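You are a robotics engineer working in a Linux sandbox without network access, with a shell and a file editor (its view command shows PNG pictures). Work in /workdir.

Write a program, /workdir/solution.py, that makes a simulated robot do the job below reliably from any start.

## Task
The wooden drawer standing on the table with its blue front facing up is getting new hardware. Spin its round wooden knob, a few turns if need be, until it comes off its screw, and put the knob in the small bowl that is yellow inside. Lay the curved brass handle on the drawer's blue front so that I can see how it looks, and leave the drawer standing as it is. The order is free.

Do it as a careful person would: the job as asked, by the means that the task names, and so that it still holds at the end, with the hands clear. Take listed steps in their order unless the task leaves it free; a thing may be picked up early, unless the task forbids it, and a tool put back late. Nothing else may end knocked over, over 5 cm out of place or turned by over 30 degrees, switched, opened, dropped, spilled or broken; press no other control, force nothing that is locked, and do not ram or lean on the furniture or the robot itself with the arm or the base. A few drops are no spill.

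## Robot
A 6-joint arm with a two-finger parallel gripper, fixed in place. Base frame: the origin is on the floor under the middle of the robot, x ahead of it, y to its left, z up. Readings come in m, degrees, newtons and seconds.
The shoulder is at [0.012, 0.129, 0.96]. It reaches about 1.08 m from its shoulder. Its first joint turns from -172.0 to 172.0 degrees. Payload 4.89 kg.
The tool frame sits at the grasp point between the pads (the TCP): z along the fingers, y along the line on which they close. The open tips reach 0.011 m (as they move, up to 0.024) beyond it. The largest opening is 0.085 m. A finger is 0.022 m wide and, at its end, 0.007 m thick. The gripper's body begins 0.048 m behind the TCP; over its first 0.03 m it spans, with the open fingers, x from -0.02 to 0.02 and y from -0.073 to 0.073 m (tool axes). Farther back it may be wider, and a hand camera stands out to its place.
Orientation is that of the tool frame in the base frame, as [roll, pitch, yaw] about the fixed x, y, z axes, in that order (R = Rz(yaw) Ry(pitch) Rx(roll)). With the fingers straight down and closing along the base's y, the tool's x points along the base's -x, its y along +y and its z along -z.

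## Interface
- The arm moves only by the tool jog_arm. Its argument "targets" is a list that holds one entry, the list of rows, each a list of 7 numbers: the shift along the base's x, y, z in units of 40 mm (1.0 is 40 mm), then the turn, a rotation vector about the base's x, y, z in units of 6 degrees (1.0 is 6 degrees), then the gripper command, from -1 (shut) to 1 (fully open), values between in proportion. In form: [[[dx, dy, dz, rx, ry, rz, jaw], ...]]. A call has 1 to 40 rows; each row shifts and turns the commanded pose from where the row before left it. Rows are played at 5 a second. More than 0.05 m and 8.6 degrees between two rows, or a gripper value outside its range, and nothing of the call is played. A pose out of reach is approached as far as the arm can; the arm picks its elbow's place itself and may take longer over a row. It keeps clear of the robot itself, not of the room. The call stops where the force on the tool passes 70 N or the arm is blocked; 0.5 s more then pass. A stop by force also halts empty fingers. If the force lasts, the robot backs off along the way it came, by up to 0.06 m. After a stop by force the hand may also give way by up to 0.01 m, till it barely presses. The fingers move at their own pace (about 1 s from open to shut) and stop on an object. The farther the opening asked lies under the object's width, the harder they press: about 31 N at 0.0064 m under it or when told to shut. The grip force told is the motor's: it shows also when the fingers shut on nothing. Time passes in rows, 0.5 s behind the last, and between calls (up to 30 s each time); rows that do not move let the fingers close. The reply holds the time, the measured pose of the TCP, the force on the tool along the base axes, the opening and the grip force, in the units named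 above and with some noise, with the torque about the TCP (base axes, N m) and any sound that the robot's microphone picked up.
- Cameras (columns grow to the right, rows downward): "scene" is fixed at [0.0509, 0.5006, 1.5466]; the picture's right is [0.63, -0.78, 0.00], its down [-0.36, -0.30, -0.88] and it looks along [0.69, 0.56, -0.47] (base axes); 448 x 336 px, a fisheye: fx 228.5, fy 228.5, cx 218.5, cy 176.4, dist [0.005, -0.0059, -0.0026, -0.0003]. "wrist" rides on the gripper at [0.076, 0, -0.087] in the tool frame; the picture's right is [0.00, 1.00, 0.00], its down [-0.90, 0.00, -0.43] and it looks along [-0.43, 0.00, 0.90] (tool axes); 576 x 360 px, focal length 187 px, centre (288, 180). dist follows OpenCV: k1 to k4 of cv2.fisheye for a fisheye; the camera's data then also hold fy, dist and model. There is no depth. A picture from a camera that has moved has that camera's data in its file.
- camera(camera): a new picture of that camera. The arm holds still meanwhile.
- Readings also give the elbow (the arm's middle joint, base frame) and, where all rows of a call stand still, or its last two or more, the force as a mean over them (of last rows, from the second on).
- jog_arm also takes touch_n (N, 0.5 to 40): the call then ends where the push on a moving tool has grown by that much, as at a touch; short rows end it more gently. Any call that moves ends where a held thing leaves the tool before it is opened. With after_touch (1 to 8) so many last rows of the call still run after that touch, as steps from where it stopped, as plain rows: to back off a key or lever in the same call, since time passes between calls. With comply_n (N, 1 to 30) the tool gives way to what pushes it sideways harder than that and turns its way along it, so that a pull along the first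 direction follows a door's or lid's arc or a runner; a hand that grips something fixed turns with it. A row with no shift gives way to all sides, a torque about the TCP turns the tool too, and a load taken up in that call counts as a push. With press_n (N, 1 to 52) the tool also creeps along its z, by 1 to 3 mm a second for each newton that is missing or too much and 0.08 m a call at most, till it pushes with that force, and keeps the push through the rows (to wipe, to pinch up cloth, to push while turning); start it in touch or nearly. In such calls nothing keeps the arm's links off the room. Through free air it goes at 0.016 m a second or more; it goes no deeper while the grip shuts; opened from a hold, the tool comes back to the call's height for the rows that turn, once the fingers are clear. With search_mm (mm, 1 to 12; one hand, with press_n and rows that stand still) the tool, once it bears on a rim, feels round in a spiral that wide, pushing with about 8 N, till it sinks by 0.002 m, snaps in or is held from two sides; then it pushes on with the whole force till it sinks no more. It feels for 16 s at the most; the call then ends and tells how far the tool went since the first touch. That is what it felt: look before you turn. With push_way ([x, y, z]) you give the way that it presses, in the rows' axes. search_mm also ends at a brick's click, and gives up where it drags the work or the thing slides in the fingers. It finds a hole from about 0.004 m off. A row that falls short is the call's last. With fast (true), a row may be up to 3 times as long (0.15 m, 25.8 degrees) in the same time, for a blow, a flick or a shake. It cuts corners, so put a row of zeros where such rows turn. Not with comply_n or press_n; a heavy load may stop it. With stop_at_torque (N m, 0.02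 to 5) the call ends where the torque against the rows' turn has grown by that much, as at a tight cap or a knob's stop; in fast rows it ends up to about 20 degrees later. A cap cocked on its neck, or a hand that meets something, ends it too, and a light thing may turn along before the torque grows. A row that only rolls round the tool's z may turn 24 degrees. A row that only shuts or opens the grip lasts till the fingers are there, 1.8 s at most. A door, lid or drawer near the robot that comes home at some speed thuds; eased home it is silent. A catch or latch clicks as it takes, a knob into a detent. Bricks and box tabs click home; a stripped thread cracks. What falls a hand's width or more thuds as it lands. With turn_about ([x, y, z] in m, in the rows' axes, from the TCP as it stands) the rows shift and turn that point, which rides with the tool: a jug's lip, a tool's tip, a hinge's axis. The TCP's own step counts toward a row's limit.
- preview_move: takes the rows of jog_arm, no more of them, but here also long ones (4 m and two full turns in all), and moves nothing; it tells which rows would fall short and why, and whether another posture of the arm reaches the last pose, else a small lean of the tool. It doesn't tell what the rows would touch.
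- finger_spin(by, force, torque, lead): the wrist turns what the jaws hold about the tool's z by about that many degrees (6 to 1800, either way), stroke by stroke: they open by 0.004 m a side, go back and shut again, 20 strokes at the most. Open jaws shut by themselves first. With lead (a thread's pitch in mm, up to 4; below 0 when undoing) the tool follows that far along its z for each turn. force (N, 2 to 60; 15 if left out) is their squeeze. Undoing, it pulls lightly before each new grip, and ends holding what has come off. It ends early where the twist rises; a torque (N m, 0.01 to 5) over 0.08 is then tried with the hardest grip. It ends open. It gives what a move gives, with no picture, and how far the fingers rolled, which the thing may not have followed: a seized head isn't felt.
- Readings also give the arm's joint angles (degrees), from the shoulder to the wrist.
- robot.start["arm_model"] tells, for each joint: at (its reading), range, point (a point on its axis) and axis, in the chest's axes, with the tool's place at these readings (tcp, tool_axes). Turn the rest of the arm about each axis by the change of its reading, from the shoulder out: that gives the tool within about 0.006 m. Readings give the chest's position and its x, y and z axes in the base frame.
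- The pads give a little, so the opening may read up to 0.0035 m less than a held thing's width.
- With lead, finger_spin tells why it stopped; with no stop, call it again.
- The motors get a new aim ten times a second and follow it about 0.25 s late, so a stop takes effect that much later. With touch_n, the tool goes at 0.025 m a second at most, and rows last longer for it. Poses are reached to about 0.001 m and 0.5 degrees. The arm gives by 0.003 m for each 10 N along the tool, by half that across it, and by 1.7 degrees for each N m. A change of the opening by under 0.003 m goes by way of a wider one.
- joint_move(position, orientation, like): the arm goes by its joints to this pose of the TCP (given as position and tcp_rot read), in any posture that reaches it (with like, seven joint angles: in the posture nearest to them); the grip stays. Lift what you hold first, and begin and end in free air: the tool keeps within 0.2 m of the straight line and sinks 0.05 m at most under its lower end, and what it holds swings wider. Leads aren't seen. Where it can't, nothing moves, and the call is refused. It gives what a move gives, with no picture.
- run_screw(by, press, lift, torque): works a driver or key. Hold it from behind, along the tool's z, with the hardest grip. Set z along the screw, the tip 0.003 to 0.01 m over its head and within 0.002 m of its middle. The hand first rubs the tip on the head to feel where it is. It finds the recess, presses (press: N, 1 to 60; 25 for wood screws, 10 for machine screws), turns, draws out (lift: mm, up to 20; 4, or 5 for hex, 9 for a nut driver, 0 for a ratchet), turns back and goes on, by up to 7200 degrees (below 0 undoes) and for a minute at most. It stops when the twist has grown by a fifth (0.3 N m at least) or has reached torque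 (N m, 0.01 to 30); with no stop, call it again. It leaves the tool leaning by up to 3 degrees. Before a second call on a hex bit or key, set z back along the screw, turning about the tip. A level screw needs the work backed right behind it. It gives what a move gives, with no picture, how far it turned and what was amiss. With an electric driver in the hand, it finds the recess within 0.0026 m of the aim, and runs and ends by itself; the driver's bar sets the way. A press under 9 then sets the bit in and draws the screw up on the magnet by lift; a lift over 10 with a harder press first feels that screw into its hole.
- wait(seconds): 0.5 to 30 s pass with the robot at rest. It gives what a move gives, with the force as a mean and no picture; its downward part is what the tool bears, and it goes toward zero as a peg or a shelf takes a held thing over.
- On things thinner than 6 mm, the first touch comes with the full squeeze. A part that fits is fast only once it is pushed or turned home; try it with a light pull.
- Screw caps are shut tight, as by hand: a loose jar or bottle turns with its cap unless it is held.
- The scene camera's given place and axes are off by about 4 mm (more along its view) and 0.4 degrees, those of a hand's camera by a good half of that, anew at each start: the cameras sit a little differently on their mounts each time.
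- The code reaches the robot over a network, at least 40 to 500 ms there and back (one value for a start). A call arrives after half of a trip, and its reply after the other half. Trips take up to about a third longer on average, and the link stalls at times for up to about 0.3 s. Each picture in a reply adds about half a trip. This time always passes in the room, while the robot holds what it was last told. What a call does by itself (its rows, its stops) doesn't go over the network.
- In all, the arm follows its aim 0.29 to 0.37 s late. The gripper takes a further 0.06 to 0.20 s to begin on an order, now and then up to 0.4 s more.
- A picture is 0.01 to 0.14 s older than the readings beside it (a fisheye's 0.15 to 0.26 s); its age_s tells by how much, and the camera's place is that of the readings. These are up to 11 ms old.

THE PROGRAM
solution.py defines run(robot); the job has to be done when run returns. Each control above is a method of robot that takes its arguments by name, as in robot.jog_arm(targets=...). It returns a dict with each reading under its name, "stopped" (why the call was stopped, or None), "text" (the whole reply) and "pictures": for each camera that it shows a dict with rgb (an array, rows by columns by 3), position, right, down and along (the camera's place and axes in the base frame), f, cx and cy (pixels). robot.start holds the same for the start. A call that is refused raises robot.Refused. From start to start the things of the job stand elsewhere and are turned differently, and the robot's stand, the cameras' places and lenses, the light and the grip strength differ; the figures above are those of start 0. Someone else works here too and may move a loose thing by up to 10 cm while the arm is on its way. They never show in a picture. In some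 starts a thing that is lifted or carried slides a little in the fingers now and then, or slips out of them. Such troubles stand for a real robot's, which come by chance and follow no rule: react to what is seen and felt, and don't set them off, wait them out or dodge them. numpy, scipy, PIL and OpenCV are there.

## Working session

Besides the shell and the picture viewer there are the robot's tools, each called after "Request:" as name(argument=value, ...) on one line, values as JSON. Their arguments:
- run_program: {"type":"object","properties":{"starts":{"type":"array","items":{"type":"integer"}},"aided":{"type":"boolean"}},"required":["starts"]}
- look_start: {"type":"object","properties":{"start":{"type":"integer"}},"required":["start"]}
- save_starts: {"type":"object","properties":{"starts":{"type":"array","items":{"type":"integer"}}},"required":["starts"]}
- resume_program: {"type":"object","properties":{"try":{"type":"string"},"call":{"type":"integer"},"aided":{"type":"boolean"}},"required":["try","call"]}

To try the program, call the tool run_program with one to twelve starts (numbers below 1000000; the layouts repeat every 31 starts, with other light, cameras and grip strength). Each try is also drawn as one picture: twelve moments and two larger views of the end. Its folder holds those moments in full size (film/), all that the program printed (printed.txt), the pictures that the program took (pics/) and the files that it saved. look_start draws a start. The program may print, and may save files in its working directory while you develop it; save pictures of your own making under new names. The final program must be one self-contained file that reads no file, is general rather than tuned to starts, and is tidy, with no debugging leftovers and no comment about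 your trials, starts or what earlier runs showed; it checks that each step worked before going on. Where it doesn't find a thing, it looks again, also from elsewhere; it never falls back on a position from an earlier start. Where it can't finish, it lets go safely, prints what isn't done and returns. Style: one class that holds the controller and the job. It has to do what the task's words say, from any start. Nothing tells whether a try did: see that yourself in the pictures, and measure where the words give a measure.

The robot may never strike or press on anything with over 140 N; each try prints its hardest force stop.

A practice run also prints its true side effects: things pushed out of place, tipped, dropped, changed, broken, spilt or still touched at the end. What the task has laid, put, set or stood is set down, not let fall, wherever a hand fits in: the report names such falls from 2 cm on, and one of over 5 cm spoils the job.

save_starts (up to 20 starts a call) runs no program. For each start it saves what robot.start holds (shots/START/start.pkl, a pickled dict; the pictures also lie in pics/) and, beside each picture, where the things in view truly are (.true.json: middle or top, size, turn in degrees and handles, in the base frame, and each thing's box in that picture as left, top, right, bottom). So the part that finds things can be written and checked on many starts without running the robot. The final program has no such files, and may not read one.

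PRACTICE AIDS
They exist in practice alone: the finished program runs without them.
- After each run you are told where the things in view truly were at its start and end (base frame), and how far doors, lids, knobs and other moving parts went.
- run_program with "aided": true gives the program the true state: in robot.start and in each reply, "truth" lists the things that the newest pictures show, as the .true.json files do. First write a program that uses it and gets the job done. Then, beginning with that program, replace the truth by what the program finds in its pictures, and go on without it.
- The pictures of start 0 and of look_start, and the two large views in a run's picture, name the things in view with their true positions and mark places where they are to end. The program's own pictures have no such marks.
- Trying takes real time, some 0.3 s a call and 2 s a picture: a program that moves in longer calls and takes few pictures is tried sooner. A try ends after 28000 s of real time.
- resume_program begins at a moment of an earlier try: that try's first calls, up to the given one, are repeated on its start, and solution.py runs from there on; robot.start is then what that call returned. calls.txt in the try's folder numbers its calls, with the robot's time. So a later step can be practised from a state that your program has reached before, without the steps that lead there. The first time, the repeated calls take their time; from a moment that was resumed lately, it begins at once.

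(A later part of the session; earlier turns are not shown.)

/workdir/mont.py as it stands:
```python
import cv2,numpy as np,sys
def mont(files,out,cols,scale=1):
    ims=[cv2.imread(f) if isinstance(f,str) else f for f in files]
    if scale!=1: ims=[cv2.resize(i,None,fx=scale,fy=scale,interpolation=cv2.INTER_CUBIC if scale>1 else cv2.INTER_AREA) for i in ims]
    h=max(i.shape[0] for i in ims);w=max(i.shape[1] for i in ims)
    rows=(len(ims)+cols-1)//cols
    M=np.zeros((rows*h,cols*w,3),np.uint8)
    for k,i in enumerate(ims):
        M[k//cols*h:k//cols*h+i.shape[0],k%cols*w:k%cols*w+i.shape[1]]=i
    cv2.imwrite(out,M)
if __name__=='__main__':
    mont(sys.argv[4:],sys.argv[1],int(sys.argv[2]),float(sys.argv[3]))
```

View /workdir/v/s1.png

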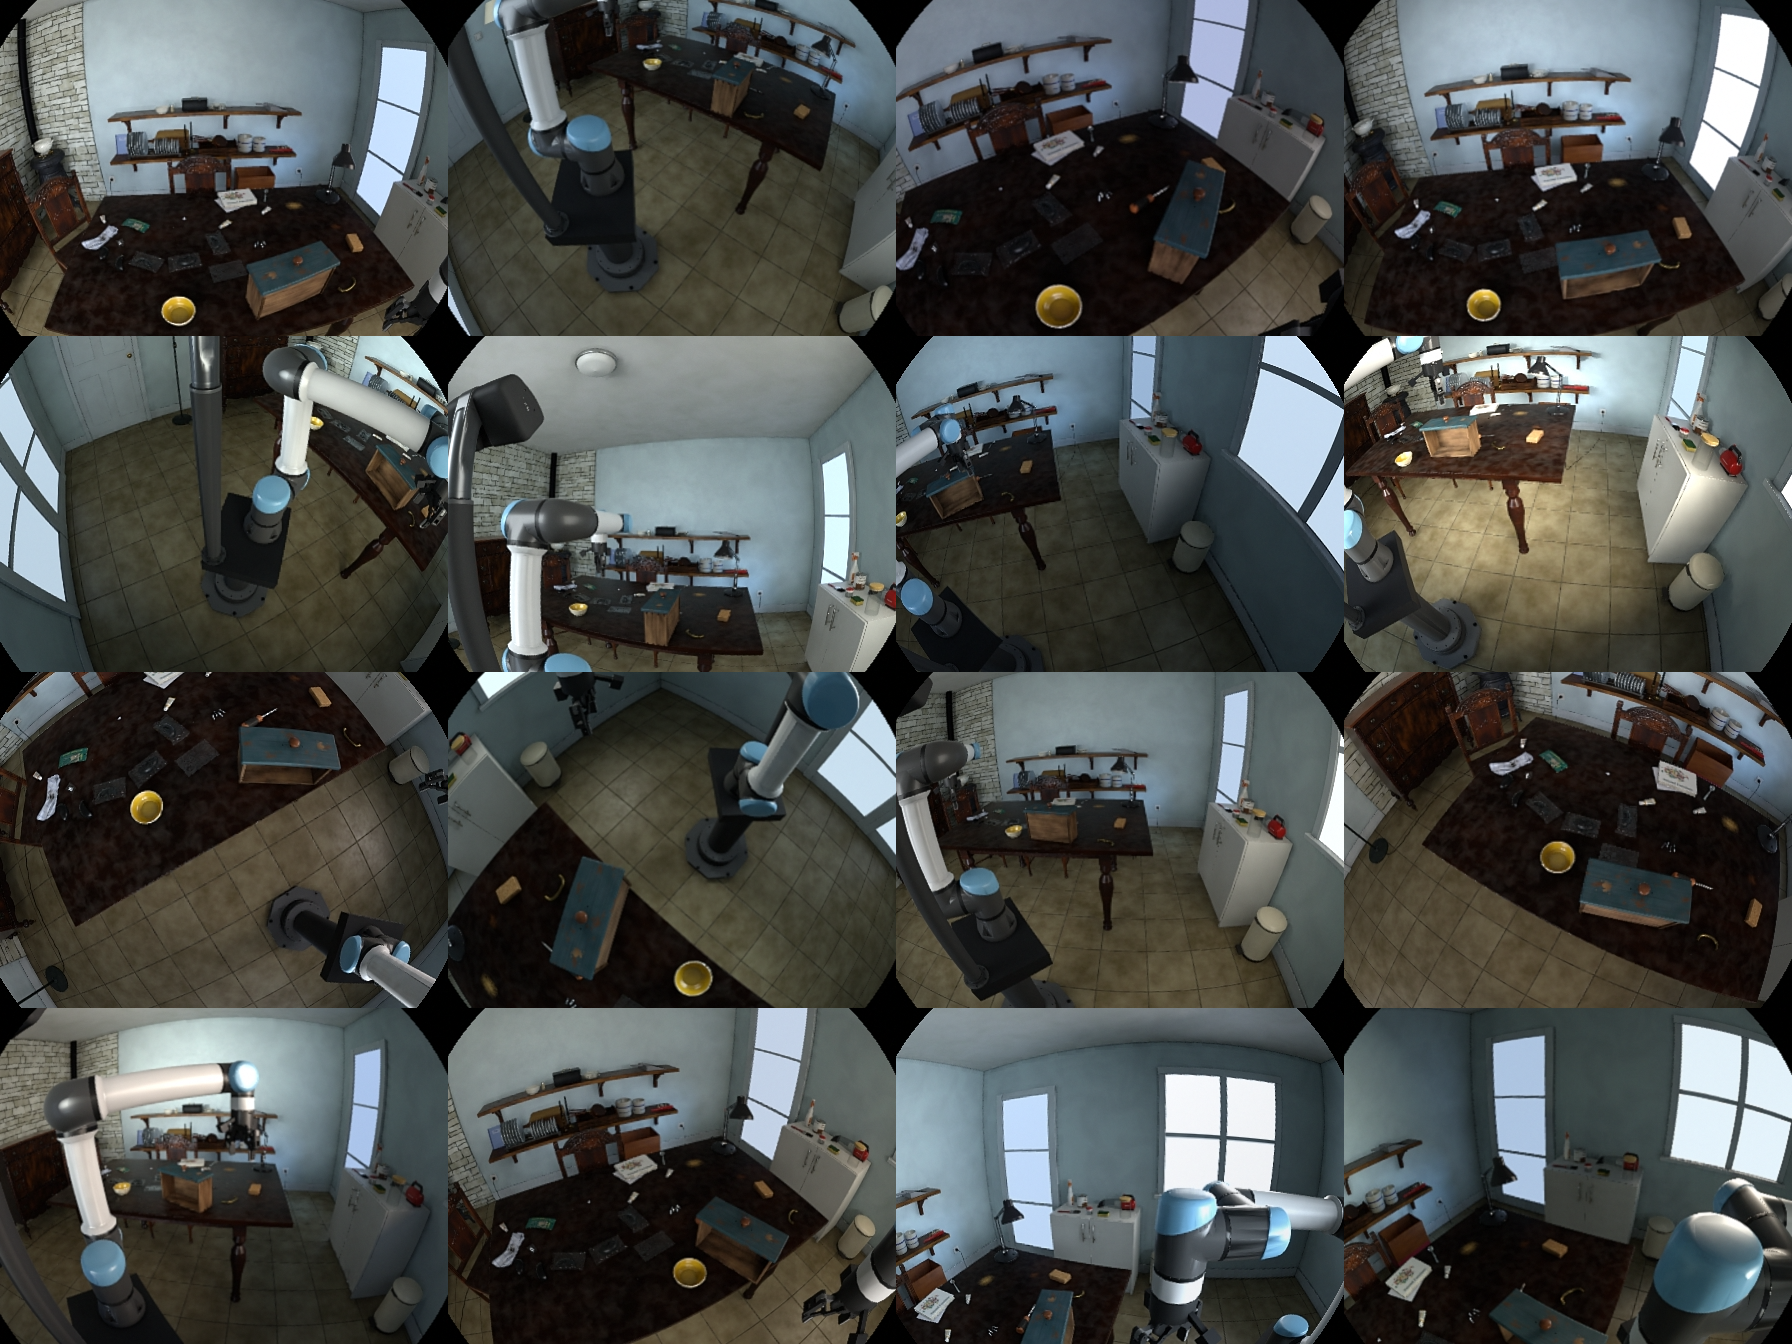

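View /workdir/v/w1.png

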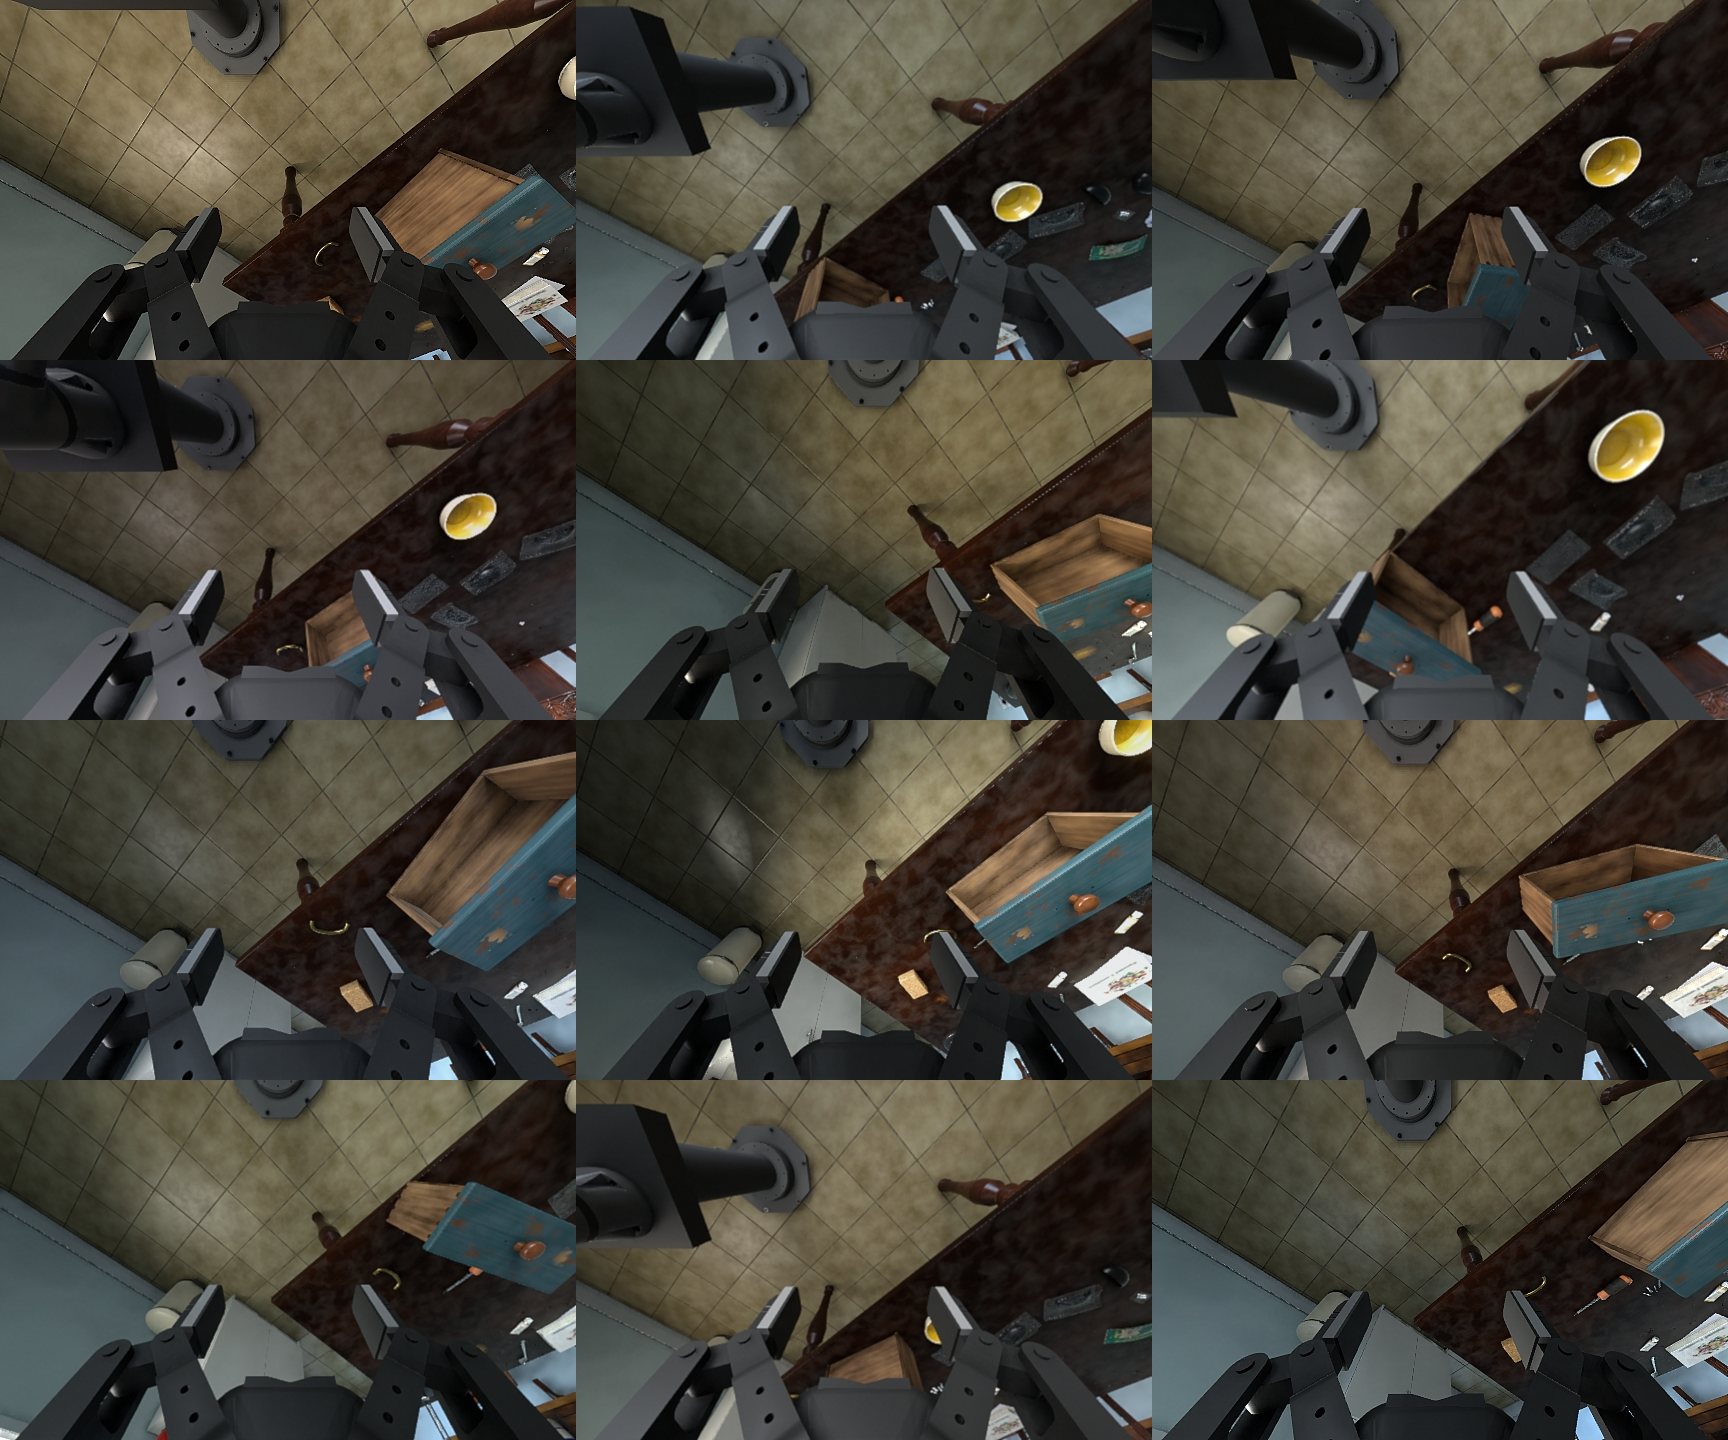

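```bash
cd /workdir; cat > solution.py <<'E'
import numpy as np, pickle, cv2, json
from scipy.spatial.transform import Rotation as Rot
class C:
    def __init__(s,robot):
        s.r=robot; s.last=robot.start; s.jaw=1.0; s.log=[]
        s.truth={t['name']:t for t in s.tl(robot.start)}
    def tl(s,rep):
        t=rep.get('truth',[])
        if isinstance(t,dict): t=t.get('things',[])
        return t
    def pose(s):
        return np.array(s.last['position']),Rot.from_euler('xyz',s.last['tcp_rot'],degrees=True)
    def go(s,p,R,**k):
        p0,R0=s.pose(); d=np.array(p)-p0; rv=(R*R0.inv()).as_rotvec(degrees=True)
        n=int(max(1,np.ceil(np.linalg.norm(d)/0.04),np.ceil(np.linalg.norm(rv)/7)))
        row=list(d/n/0.04)+list(rv/n/6)+[s.jaw]
        s.last=s.r.jog_arm(targets=[[row]*n],**k)
        print('GO',np.round(p,3),s.last['text'],list(s.last.keys()),list(s.last.get('pictures',{}).keys()))
    def pic(s,name):
        rep=s.r.camera(camera='wrist')
        print(rep['text'],list(rep.keys()))
        for t in s.tl(rep): s.truth[t['name']]=t
        s.log.append((name,rep['pictures']['wrist'],dict(s.truth)))
def down(yaw,tilt=0):
    return Rot.from_euler('z',yaw,degrees=True)*Rot.from_euler('y',tilt,degrees=True)*Rot.from_euler('xyz',[180,0,180],degrees=True)
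def run(robot):
    c=C(robot)
    print(robot.start.get('truth'))
    c.go([0.45,0.45,1.25],down(45,0)); c.pic('a')
    c.go([0.55,0.55,1.25],down(45,25)); c.pic('b')
    print(c.truth)
    k=np.array(c.truth['old wooden knob']['centre']); h=np.array(c.truth['curved brass handle']['centre']); b=np.array(c.truth['small bowl']['centre'])
    c.go([k[0],k[1],1.15],down(45)); c.pic('k1')
    c.go([k[0],k[1],1.06],down(45)); c.pic('k2')
    c.go([k[0],k[1],1.02],down(45)); c.pic('k3')
    c.go([k[0],k[1],1.1],down(45));
    c.go([h[0],h[1],1.05],down(45)); c.pic('h1')
    c.go([h[0],h[1],0.9],down(45)); c.pic('h2')
    c.go([h[0],h[1],0.82],down(45)); c.pic('h3')
    c.go([h[0],h[1],1.1],down(45));
    c.go([b[0],b[1],1.1],down(70)); c.pic('b1')
    c.go([b[0],b[1],0.9],down(70)); c.pic('b2')
    pickle.dump(c.log,open('log.pkl','wb'))
E
```

```text
(no output)
```

Request:
run_program(starts=[0], aided=true)

```text
start 0: the program ran to its end; ended at 27 s after 22 calls; force stops 0; side effects: none; picture: runs/003_start0/film.png
truly, at the start (base frame, m): dresser drawer middle [0.59, 0.607, 0.864], turned 147.0 degrees; old wooden knob middle [0.59, 0.607, 0.975], turned 147.0 degrees; small bowl middle [0.269, 0.868, 0.783], turned -93.0 degrees; curved brass handle middle [0.777, 0.38, 0.765], turned 154.0 degrees
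truly, at the end (base frame, m): dresser drawer middle [0.59, 0.607, 0.864], turned 147.0 degrees; old wooden knob middle [0.59, 0.607, 0.975], turned 147.0 degrees; small bowl middle [0.269, 0.868, 0.783], turned -93.0 degrees; curved brass handle middle [0.777, 0.38, 0.765], turned 154.0 degrees; pull sleeve middle [0.468, 1.044, 0.77], its own corners [[0.439, 1.123, 0.768], [0.382, 1.049, 0.764], [0.504, 0.969, 0.77], [0.552, 1.037, 0.77]], 92% lying open; wrapped cup pull middle [0.478, 1.038, 0.772], turned 145.0 degrees; empty sleeve middle [0.557, 0.871, 0.761], its own corners [[0.593, 0.789, 0.762], [0.646, 0.866, 0.763], [0.524, 0.951, 0.761], [0.471, 0.875, 0.763]], 100% lying open; pull sleeve middle [0.35, 1.173, 0.77], its own corners [[0.336, 1.09, 0.769], [0.422, 1.125, 0.764], [0.356, 1.256, 0.77], [0.281, 1.221, 0.77]], 93% lying open; wrapped cup pull middle [0.344, 1.183, 0.772], turned -65.0 degrees; cup pull middle [0.249, 1.264, 0.771], turned 55.0 degrees; pull sleeve middle [0.66, 1.013, 0.77], its own corners [[0.584, 0.977, 0.768], [0.662, 0.926, 0.764], [0.731, 1.055, 0.77], [0.66, 1.096, 0.771]], 92% lying open
hest position', 'chest axes', 'truth', 'pictures'] []
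taken ['stopped', 'text', 'taken', 'truth', 'pictures']
GO [0.777 0.38  1.1  ] clock: 20.3
position: [0.7764, 0.3814, 1.0987]
tcp_rot: [-179.8, 0.3, -134.9]
contact_force: [-0.8, 1.0, -0.3]
wrist_torque: [-0.01, 0.0, 0.0]
grip_width: 0.085
grip_force: 0.0
joint angles: [18.5, 48.9, 0.0, 26.3, 75.4, 90.0, -26.5]
elbow: [0.3616, 0.106, 1.2423]
joints allow a turn about the tool's z of: [200.0, -140.0]
chest position: [0.0002, 0.0001, 0.96]
chest axes: [[1.0, 0.0, -0.0001], [0.0, 1.0, 0.0], [0.0001, 0.0, 1.0]] ['stopped', 'text', 'clock', 'position', 'tcp_rot', 'contact_force', 'wrist_torque', 'grip_width', 'grip_force', 'joint angles', 'elbow', "joints allow a turn about the tool's z of", 'chest position', 'chest axes', 'truth', 'pictures'] []
GO [0.269 0.868 1.1  ] clock: 24.3
position: [0.363, 0.7773, 1.0991]
tcp_rot: [180.0, 0.3, -114.8]
contact_force: [0.1, 0.5, -0.6]
wrist_torque: [0.02, 0.03, 0.0]
grip_width: 0.085
grip_force: 0.0
joint angles: [59.4, 60.6, 0.0, 3.4, 64.2, 89.9, -5.7]
elbow: [0.2434, 0.3214, 1.1699]
out of reach, approached as far as the arm can: row 15 (row 15: joint 3 at its end (1 is at the shoulder); short by 0.01 m and 0.0 degrees)
joints allow a turn about the tool's z of: [180.0, -160.0]
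chest position: [0.0001, 0.0001, 0.96]
chest axes: [[1.0, 0.0001, 0.0], [-0.0001, 1.0, 0.0], [0.0, 0.0, 1.0]] ['stopped', 'text', 'clock', 'position', 'tcp_rot', 'contact_force', 'wrist_torque', 'grip_width', 'grip_force', 'joint angles', 'elbow', 'out of reach, approached as far as the arm can', "joints allow a turn about the tool's z of", 'chest position', 'chest axes', 'truth', 'pictures'] []
taken ['stopped', 'text', 'taken', 'truth', 'pictures']
GO [0.269 0.868 0.9  ] clock: 26.5
position: [0.2658, 0.8663, 0.9003]
tcp_rot: [-179.6, -0.2, -110.2]
contact_force: [-0.2, 0.5, 1.0]
wrist_torque: [-0.05, -0.02, -0.02]
grip_width: 0.085
grip_force: 0.1
joint angles: [68.1, 66.3, 0.0, 22.0, 88.1, 90.4, -1.7]
elbow: [0.1956, 0.3653, 1.1304]
joints allow a turn about the tool's z of: [170.0, -170.0]
chest position: [0.0001, 0.0001, 0.96]
chest axes: [[1.0, 0.0001, 0.0], [-0.0001, 1.0, 0.0], [0.0, 0.0, 1.0]] ['stopped', 'text', 'clock', 'position', 'tcp_rot', 'contact_force', 'wrist_torque', 'grip_width', 'grip_force', 'joint angles', 'elbow', "joints allow a turn about the tool's z of", 'chest position', 'chest axes', 'truth', 'pictures'] []
taken ['stopped', 'text', 'taken', 'truth', 'pictures']
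```

```bash
cd /workdir; ls -R runs/003_start0; head -c 5000 runs/003_start0/printed.txt; cat runs/003_start0/calls.txt; python3 mont.py v/a.png 3 1 runs/003_start0/pics/*wrist.png
```

```text
runs/003_start0:
calls.txt
film
film.png
log.pkl
pics
printed.txt
solution.py

runs/003_start0/film:
00_0s.png
01_0s.png
02_7s.png
03_7s.png
04_12s.png
05_12s.png
06_18s.png
07_18s.png
08_24s.png
09_24s.png
10_27s.png
11_27s.png

runs/003_start0/pics:
000_scene.json
000_scene.png
000_wrist.json
000_wrist.png
002_wrist.json
002_wrist.png
004_wrist.json
004_wrist.png
007_wrist.json
007_wrist.png
009_wrist.json
009_wrist.png
011_wrist.json
011_wrist.png
015_wrist.json
015_wrist.png
017_wrist.json
017_wrist.png
020_wrist.json
020_wrist.png
024_wrist.json
024_wrist.png
026_wrist.json
026_wrist.png
[{'name': 'dresser drawer', 'centre': [0.59, 0.607, 0.864], 'size': [0.32, 0.13, 0.208], 'yaw': 147.0, 'tilt': 0, 'foot_top_z': [0.76, 0.968]}, {'name': 'old wooden knob', 'centre': [0.59, 0.607, 0.975], 'size': [0.033, 0.033, 0.03], 'yaw': 147.0, 'tilt': 0, 'foot_top_z': [0.96, 0.99]}, {'name': 'small bowl', 'centre': [0.269, 0.868, 0.783], 'size': [0.12, 0.117, 0.046], 'yaw': -93.0, 'tilt': 0, 'foot_top_z': [0.76, 0.806]}, {'name': 'curved brass handle', 'centre': [0.777, 0.38, 0.765], 'size': [0.111, 0.043, 0.014], 'yaw': 154.0, 'tilt': 0, 'foot_top_z': [0.758, 0.772]}]
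GO [0.45 0.45 1.25] clock: 2.1
position: [0.45, 0.4499, 1.2502]
tcp_rot: [-180.0, 0.1, -135.0]
contact_force: [-0.3, -0.2, 0.1]
wrist_torque: [0.0, 0.01, -0.04]
grip_width: 0.085
grip_force: 0.1
joint angles: [36.1, 14.6, 0.0, 57.5, 72.2, 90.0, -8.9]
elbow: [0.1427, 0.0682, 1.3734]
joints allow a turn about the tool's z of: [180.0, -160.0]
chest position: [0.0001, 0.0001, 0.96]
chest axes: [[1.0, 0.0, 0.0], [0.0, 1.0, 0.0], [0.0, 0.0, 1.0]] ['stopped', 'text', 'clock', 'position', 'tcp_rot', 'contact_force', 'wrist_torque', 'grip_width', 'grip_force', 'joint angles', 'elbow', "joints allow a turn about the tool's z of", 'chest position', 'chest axes', 'truth', 'pictures'] []
taken ['stopped', 'text', 'taken', 'truth', 'pictures']
GO [0.55 0.55 1.25] clock: 3.9
position: [0.4985, 0.4983, 1.2515]
tcp_rot: [-180.0, -12.1, -134.9]
contact_force: [-0.5, -0.4, -0.9]
wrist_torque: [-0.03, 0.0, 0.01]
grip_width: 0.085
grip_force: 0.1
joint angles: [37.6, 45.0, 0.0, 5.8, 38.8, 91.6, -7.4]
elbow: [0.2907, 0.1909, 1.2585]
out of reach, approached as far as the arm can: row 3 (row 3: joint 3 at its end (1 is at the shoulder); short by 0.037 m and 7.0 degrees)
joints allow a turn about the tool's z of: [180.0, -160.0]
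chest position: [-0.0, 0.0001, 0.96]
chest axes: [[1.0, 0.0, 0.0001], [0.0, 1.0, 0.0001], [-0.0001, -0.0001, 1.0]] ['stopped', 'text', 'clock', 'position', 'tcp_rot', 'contact_force', 'wrist_torque', 'grip_width', 'grip_force', 'joint angles', 'elbow', 'out of reach, approached as far as the arm can', "joints allow a turn about the tool's z of", 'chest position', 'chest axes', 'truth', 'pictures'] []
taken ['stopped', 'text', 'taken', 'truth', 'pictures']
{'dresser drawer': {'name': 'dresser drawer', 'centre': [0.59, 0.607, 0.864], 'size': [0.32, 0.13, 0.208], 'yaw': 147.0, 'tilt': 0, 'foot_top_z': [0.76, 0.968]}, 'old wooden knob': {'name': 'old wooden knob', 'centre': [0.59, 0.607, 0.975], 'size': [0.033, 0.033, 0.03], 'yaw': 147.0, 'tilt': 0, 'foot_top_z': [0.96, 0.99]}, 'small bowl': {'name': 'small bowl', 'centre': [0.269, 0.868, 0.783], 'size': [0.12, 0.117, 0.046], 'yaw': -93.0, 'tilt': 0, 'foot_top_z': [0.76, 0.806]}, 'curved brass handle': {'name': 'curved brass handle', 'centre': [0.777, 0.38, 0.765], 'size': [0.111, 0.043, 0.014], 'yaw': 154.0, 'tilt': 0, 'foot_top_z': [0.758, 0.772]}}
GO [0.59  0.607 1.15 ] clock: 6.8
position: [0.5883, 0.6074, 1.1475]
tcp_rot: [179.9, -0.2, -134.9]
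contact_force: [0.1, -0.5, -0.7]
wrist_torque: [-0.02, 0.01, 0.04]
grip_width: 0.085
grip_force: 0.1
joint angles: [39.4, 57.5, 0.0, 1.5, 58.8, 89.9, -5.7]
elbow: [0.3316, 0.2342, 1.1861]
joints allow a turn about the tool's z of: [180.0, -170.0]
chest position: [0.0001, 0.0001, 0.96]
chest axes: [[1.0, 0.0, 0.0], [0.0, 1.0, 0.0], [0.0, 0.0, 1.0]] ['stopped', 'text', 'clock', 'position', 'tcp_rot', 'contact_force', 'wrist_torque', 'grip_width', 'grip_force', 'joint angles', 'elbow', "joints allow a turn about the tool's z of", 'chest position', 'chest axes', 'truth', 'pictures'] []
taken ['stopped', 'text', 'taken', 'truth', 'pictures']
GO [0.59  0.607 1.06 ] clock: 9.4
position: [0.5917, 0.6087, 1.0604]
tcp_rot: [179.9, -0.1, -135.4]
contact_force: [0.4, 0.1, 0.3]
wrist_torque: [0.01, 0.03, -0.01]
grip_width: 0.085
grip_force: 0.0
joint angles: [39.3, 46.5, 0.0, 36.2, 82.6, 89.9, -5.3]
elbow: [0.2937, 0.1999, 1.256]
joints allow a turn about the tool's z of: [180.0, -170.0]
chest position: [0.0001, 0.0001, 0.96]
chest axes: [[1.0, 0.0, 0.0], [0.0, 1.0, 0.0], [0.0, 0.0, 1.0]] ['stopped', 'text', 'clock', 'position', 'tcp_rot', 'contact_force', 'wrist_torque', 'grip_width', 'grip_force', 'joint angles', 'elbow', "joints allow a turn about the tool's z of", 'chest position', 'chest axes', 'truth', 'pictures'] []
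taken ['stopped', 'text', 'taken', 'truth', 'pictures']
GO [0.59  0.607 1.02 ] clock: 10.8
position: [0.5902, 0.6059, 1.0203]
tcp_rot: [-179.6, -0.1, -134.9]
contact_force: [-0.3, 0.2, 0.0]
wrist_torque: [-0.01, 0.0, 0.01]
grip_width: 0.085
grip_force: 0.1
joint angles: [39.3, 45.4, 0.0, 44.0, 89.3, 90.4, -5.8]
elbow: [0.2886, 0.1973, 1.2574]
joints allow a turn about the tool's z of: [180.0, -170.0]
chest position: [0.0001, 0.0001, 0.96]
chest axes: [[1.0, 0.0, 0.0], [0.0, 1.0, 0.0], [0.0, 0.0, 1.0]] ['stopped', 'text', 'clock', 'position', 'tcp_rot', 'contact_force', 'wrist_torque', 'grip_width', 'grip_force', 'joint angles', 'elbow', "joi1 2.1 s jog_arm
2 2.3 s camera
3 3.9 s jog_arm
4 4.1 s camera
5 6.8 s jog_arm
6 6.9 s camera
7 9.4 s jog_arm
8 9.6 s camera
9 10.8 s jog_arm
10 10.9 s camera
11 12.2 s jog_arm
12 14.6 s jog_arm
13 14.7 s camera
14 16.4 s jog_arm
15 16.5 s camera
16 18.0 s jog_arm
17 18.1 s camera
18 20.3 s jog_arm
19 24.3 s jog_arm
20 24.4 s camera
21 26.5 s jog_arm
22 26.6 s camera
```

View /workdir/runs/003_start0/film.png

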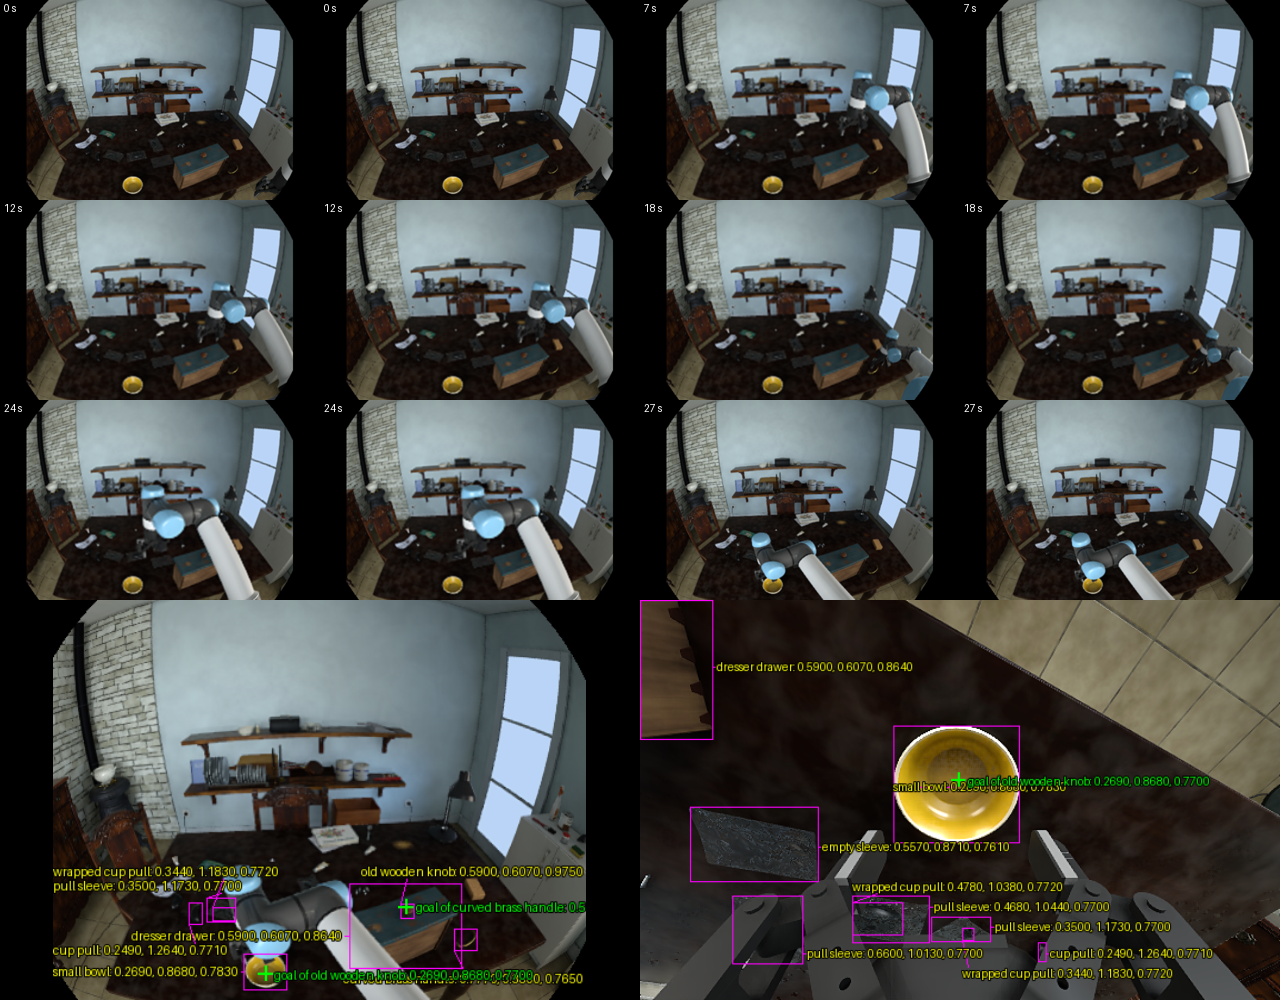

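View /workdir/v/a.png

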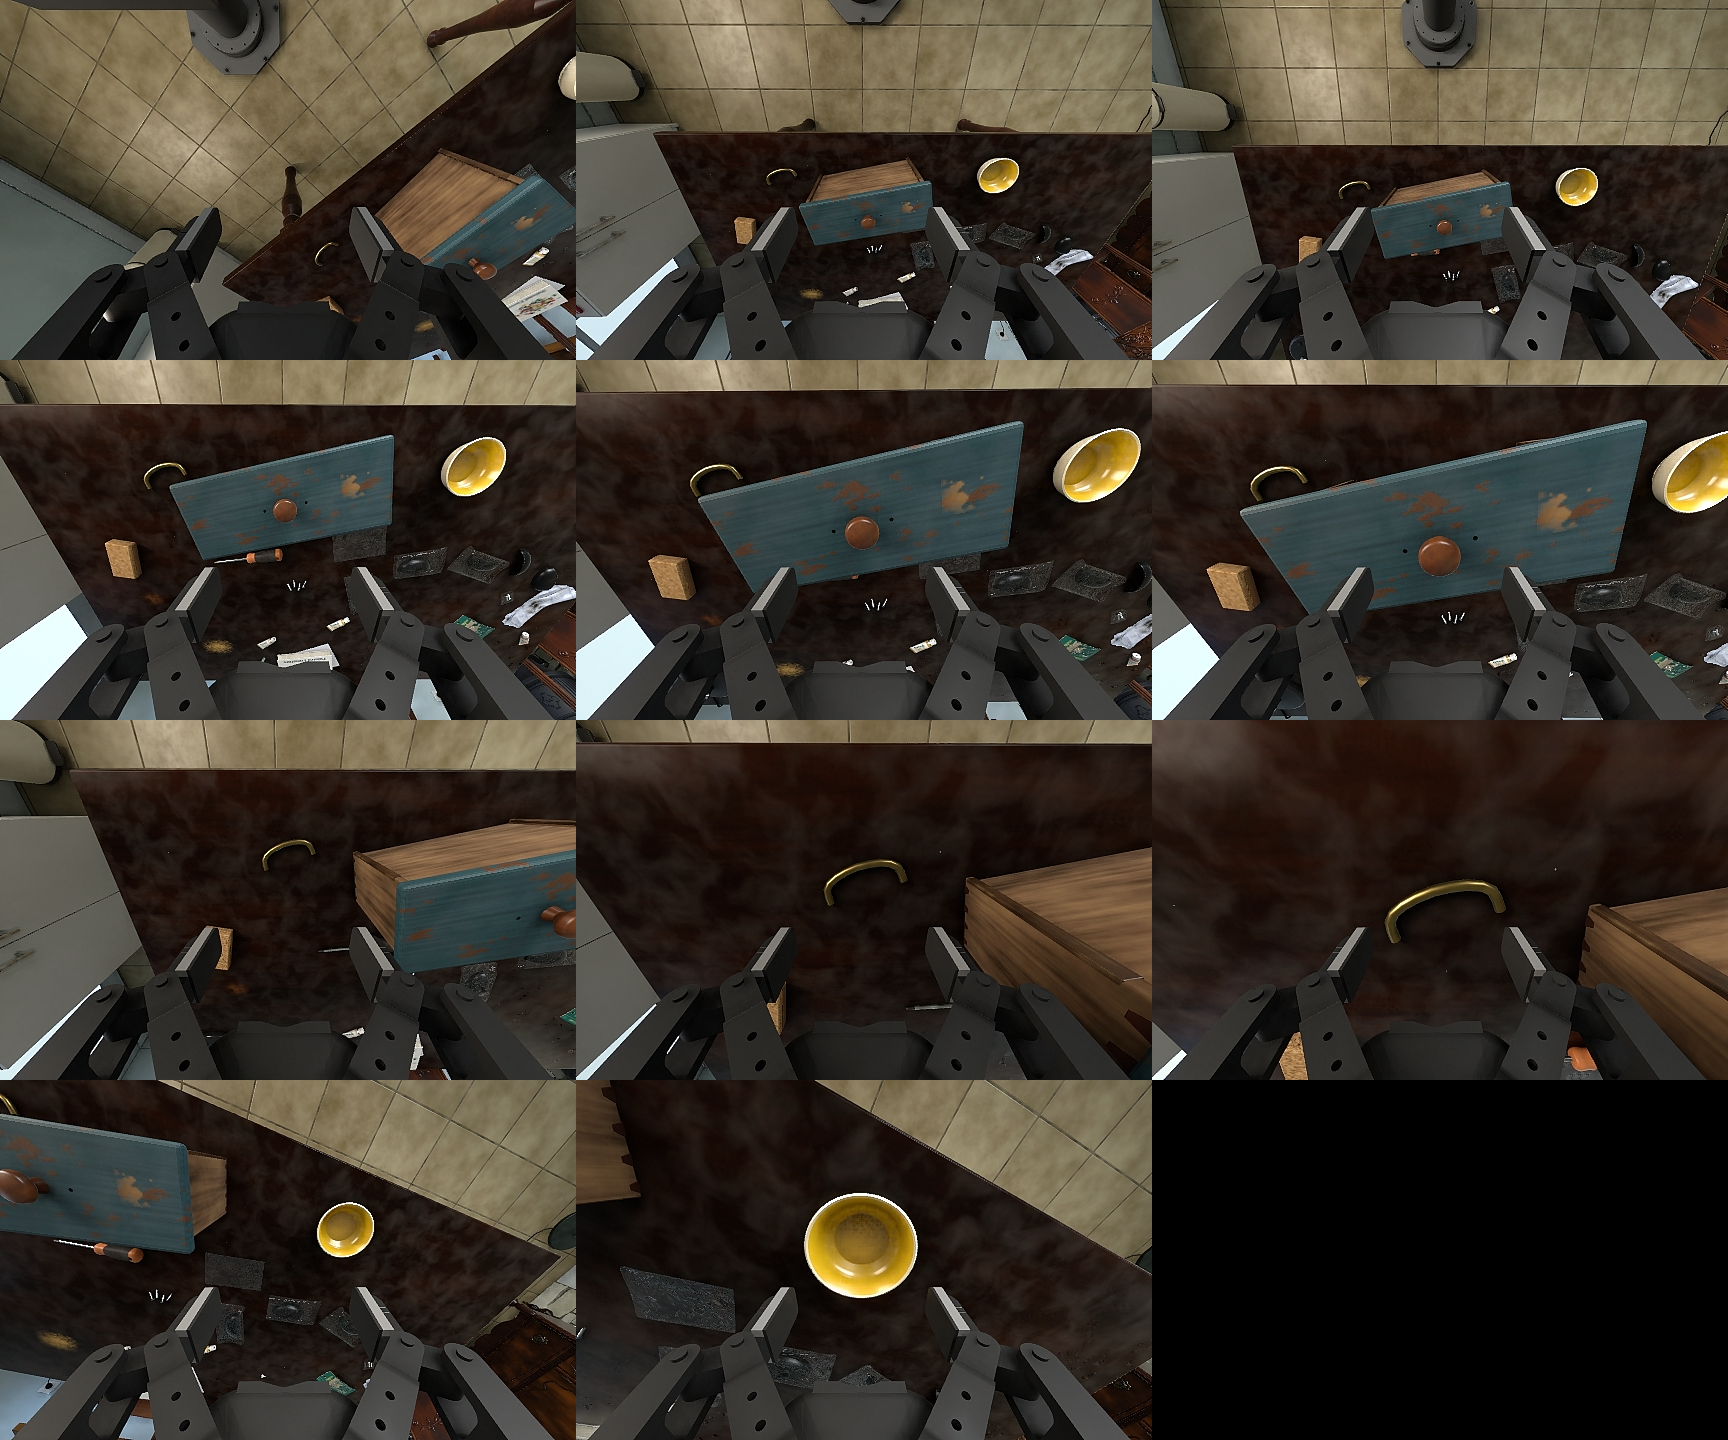

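```bash
cd /workdir; cat > lib.py <<'E'
import numpy as np, cv2, pickle
def proj(c,P):
    d=np.asarray(P,float)-c['position']
    x,y,z=d@c['right'],d@c['down'],d@c['along']
    return np.stack([c['cx']+c['f']*x/z,c['cy']+c['f']*y/z],-1)
def ortho(c,cen,z,half,res=0.0005,yaw=0):
    n=int(2*half/res); a=(np.arange(n)-(n-1)/2)*res
    u,v=np.meshgrid(a,-a); cs,sn=np.cos(np.radians(yaw)),np.sin(np.radians(yaw))
    P=np.stack([cen[0]+u*cs-v*sn,cen[1]+u*sn+v*cs,0*u+z],-1)
    q=proj(c,P).astype(np.float32)
    return cv2.remap(c['rgb'][...,::-1],q[...,0],q[...,1],cv2.INTER_CUBIC)
E
python3 -c "
from lib import *
from mont import mont
L={n:(c,t) for n,c,t in pickle.load(open('runs/003_start0/log.pkl','rb'))}
ims=[]
def grid(im,res):
    n=im.shape[0]
    for k in range(-10,11):
        p=int(round((n-1)/2+k*0.01/res))
        for j in range(-10,11):
            q=int(round((n-1)/2+j*0.01/res)); cv2.circle(im,(p,q),1,(0,255,0) if k or j else (0,0,255),-1)
    return im
for n in ['h1','h2','h3']:
    ims.append(grid(ortho(L[n][0],[0.777,0.38],0.765,0.075,0.00025,154),0.00025))
for n,z in [('k3',0.96),('k3',0.985)]:
    ims.append(grid(ortho(L[n][0],[0.59,0.607],z,0.075,0.00025,147),0.00025))
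ims.append(cv2.resize(L['b1'][0]['rgb'][60:160,0:100,::-1],None,fx=6,fy=6,interpolation=cv2.INTER_CUBIC))
mont(ims,'v/a.png',3)
"

```

```text
(no output)
```

View /workdir/v/a.png

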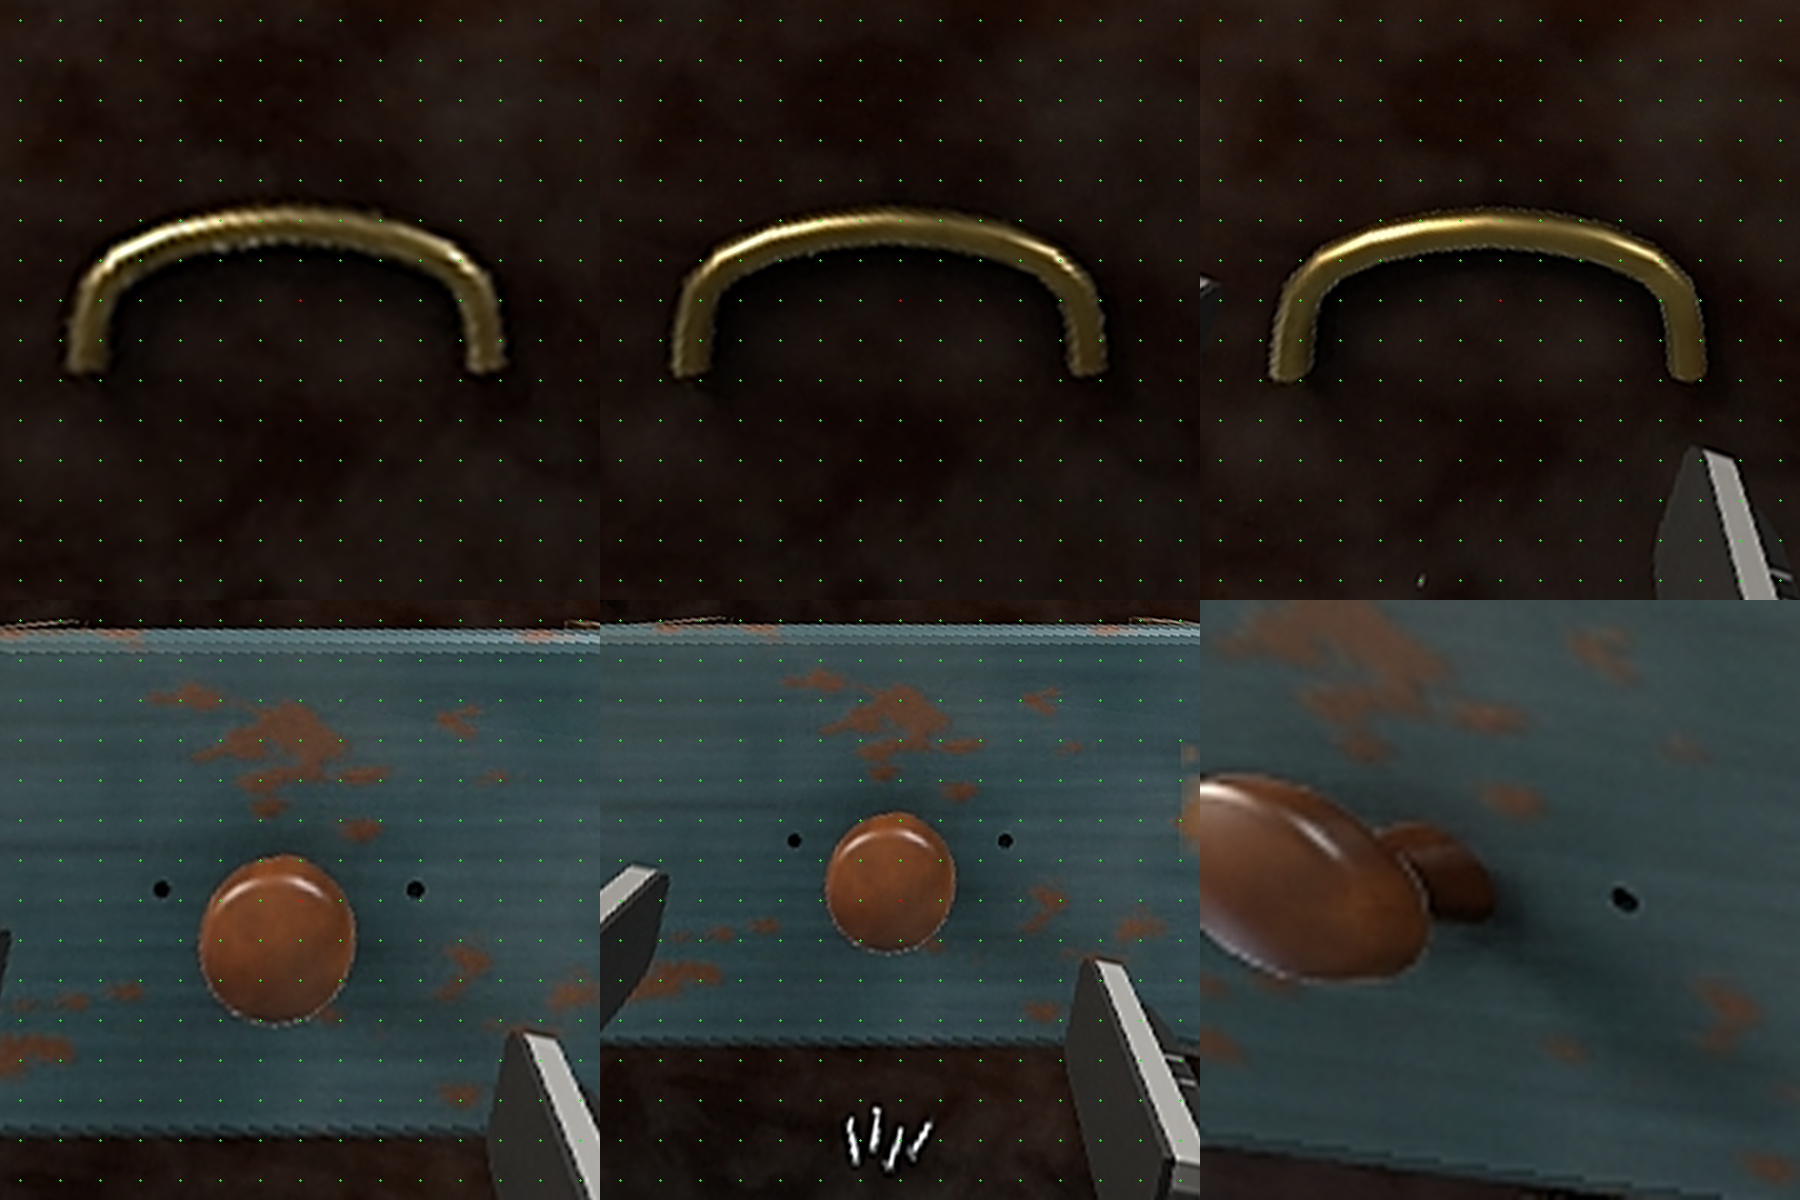

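```bash
cd /workdir; cat > solution.py <<'E'
import numpy as np, pickle, cv2, json
from scipy.spatial.transform import Rotation as Rot
SKIP=('chest','elbow','joints allow')
class C:
    def __init__(s,robot):
        s.r=robot; s.last=robot.start; s.jaw=1.0; s.log=[]
        s.truth={t['name']:t for t in robot.start['truth']}
    def show(s,tag):
        print(tag,' | '.join(l for l in s.last['text'].split('\n') if not l.startswith(SKIP)),'STOP',s.last['stopped'])
    def pose(s):
        return np.array(s.last['position']),Rot.from_euler('xyz',s.last['tcp_rot'],degrees=True)
    def go(s,p,R,step=0.03,**k):
        p0,R0=s.pose(); d=np.array(p)-p0; rv=(R*R0.inv()).as_rotvec(degrees=True)
        n=int(max(1,np.ceil(np.linalg.norm(d)/step),np.ceil(np.linalg.norm(rv)/7)))
        row=list(d/n/0.04)+list(rv/n/6)+[s.jaw]
        s.last=s.r.jog_arm(targets=[[row]*n],**k)
        s.show('GO %s'%np.round(p,4))
    def grip(s,w):
        s.jaw=w/0.085*2-1
        s.last=s.r.jog_arm(targets=[[[0]*6+[s.jaw]]]); s.show('GRIP %s'%w)
    def wait(s,t=0.5):
        s.last=s.r.wait(seconds=t); s.show('WAIT')
    def pic(s,name):
        rep=s.r.camera(camera='wrist')
        for t in rep['truth']: s.truth[t['name']]=t
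        s.log.append((name,rep['pictures']['wrist'],dict(s.truth),{k:v for k,v in s.last.items() if k not in('pictures','truth')}))
        print('PIC',name,[(t['name'],t['centre'],t['yaw'],t['tilt']) for t in rep['truth'] if t['name'] in('old wooden knob','dresser drawer','curved brass handle','small bowl')])
def down(yaw,tilt=0):
    return Rot.from_euler('z',yaw,degrees=True)*Rot.from_euler('y',tilt,degrees=True)*Rot.from_euler('xyz',[180,0,180],degrees=True)
def run(robot):
    c=C(robot)
    try: job(c)
    finally: pickle.dump(c.log,open('log.pkl','wb'))
def job(c):
    k=np.array(c.truth['old wooden knob']['centre']); h=np.array(c.truth['curved brass handle']['centre']); b=np.array(c.truth['small bowl']['centre'])
    for w in (0.085,0.055,0.03,0.01,0.0):
        c.grip(w); c.pic('g')
    c.grip(0.06)
    c.go([k[0],k[1],1.05],down(45)); c.wait(); c.go([k[0],k[1],1.05],down(45)); c.pic('k2')
    c.go([k[0],k[1],0.992],down(45),step=0.005,touch_n=5); c.wait(); c.pic('k3')
    for i in range(5):
        c.last=c.r.finger_spin(by=-1080,lead=-0.8); c.show('SPIN'); print(c.last.keys())
        c.pic('spin')
        if c.last['grip_force']>3: break
    c.grip(0); c.pic('held')
    c.go([k[0],k[1],1.05],down(45),step=0.005); c.wait(1); c.pic('held')
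    c.go([b[0],b[1],0.97],down(70,-10)); c.pic('b1')
    c.go([b[0],b[1],0.87],down(70,-10)); c.pic('b2')
    c.go([b[0],b[1],0.82],down(70,-10)); c.pic('b2')
    c.go([b[0],b[1],0.785],down(70,-10),step=0.001,touch_n=2); c.wait(); c.pic('b3')
    c.grip(0.045); c.pic('b4')
    c.go([b[0],b[1],0.9],down(70,-10)); c.pic('b5')
    c.go([b[0]*.9,b[1]*.9,1.05],down(70,-10));
    hy=c.truth['curved brass handle']['yaw']; a=np.radians(hy)
    g=h+0.0165*np.array([-np.sin(a),np.cos(a),0])
    c.go([k[0],k[1],1.05],down(45)); c.pic('screw')
    c.go([g[0],g[1],1.05],down(hy-180));c.grip(0.03)
    c.go([g[0],g[1],0.82],down(hy-180)); c.pic('h')
    c.go([g[0],g[1],0.80],down(hy-180));
    c.go([g[0],g[1],0.775],down(hy-180),step=0.001,touch_n=2); c.wait(); c.pic('h')
    c.go([g[0],g[1],0.7855],down(hy-180),step=0.001); c.grip(0); c.pic('h')
    c.go([g[0],g[1],0.85],down(hy-180),step=0.01); c.wait(1); c.pic('h')
    c.go([g[0],g[1],1.05],down(hy-180));
    dy=c.truth['dresser drawer']['yaw']; a=np.radians(dy)
    g=k+0.028*np.array([-np.sin(a),np.cos(a),0])
    c.go([g[0],g[1],1.05],down(dy-180)); c.pic('p')
    c.go([g[0],g[1],1.0],down(dy-180)); c.pic('p')
    c.go([g[0],g[1],0.975],down(dy-180),step=0.001,touch_n=2); c.wait(); c.pic('p')
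    c.grip(0.02)
    c.go([g[0],g[1],1.06],down(dy-180)); c.pic('p')
E
```

```text
(no output)
```

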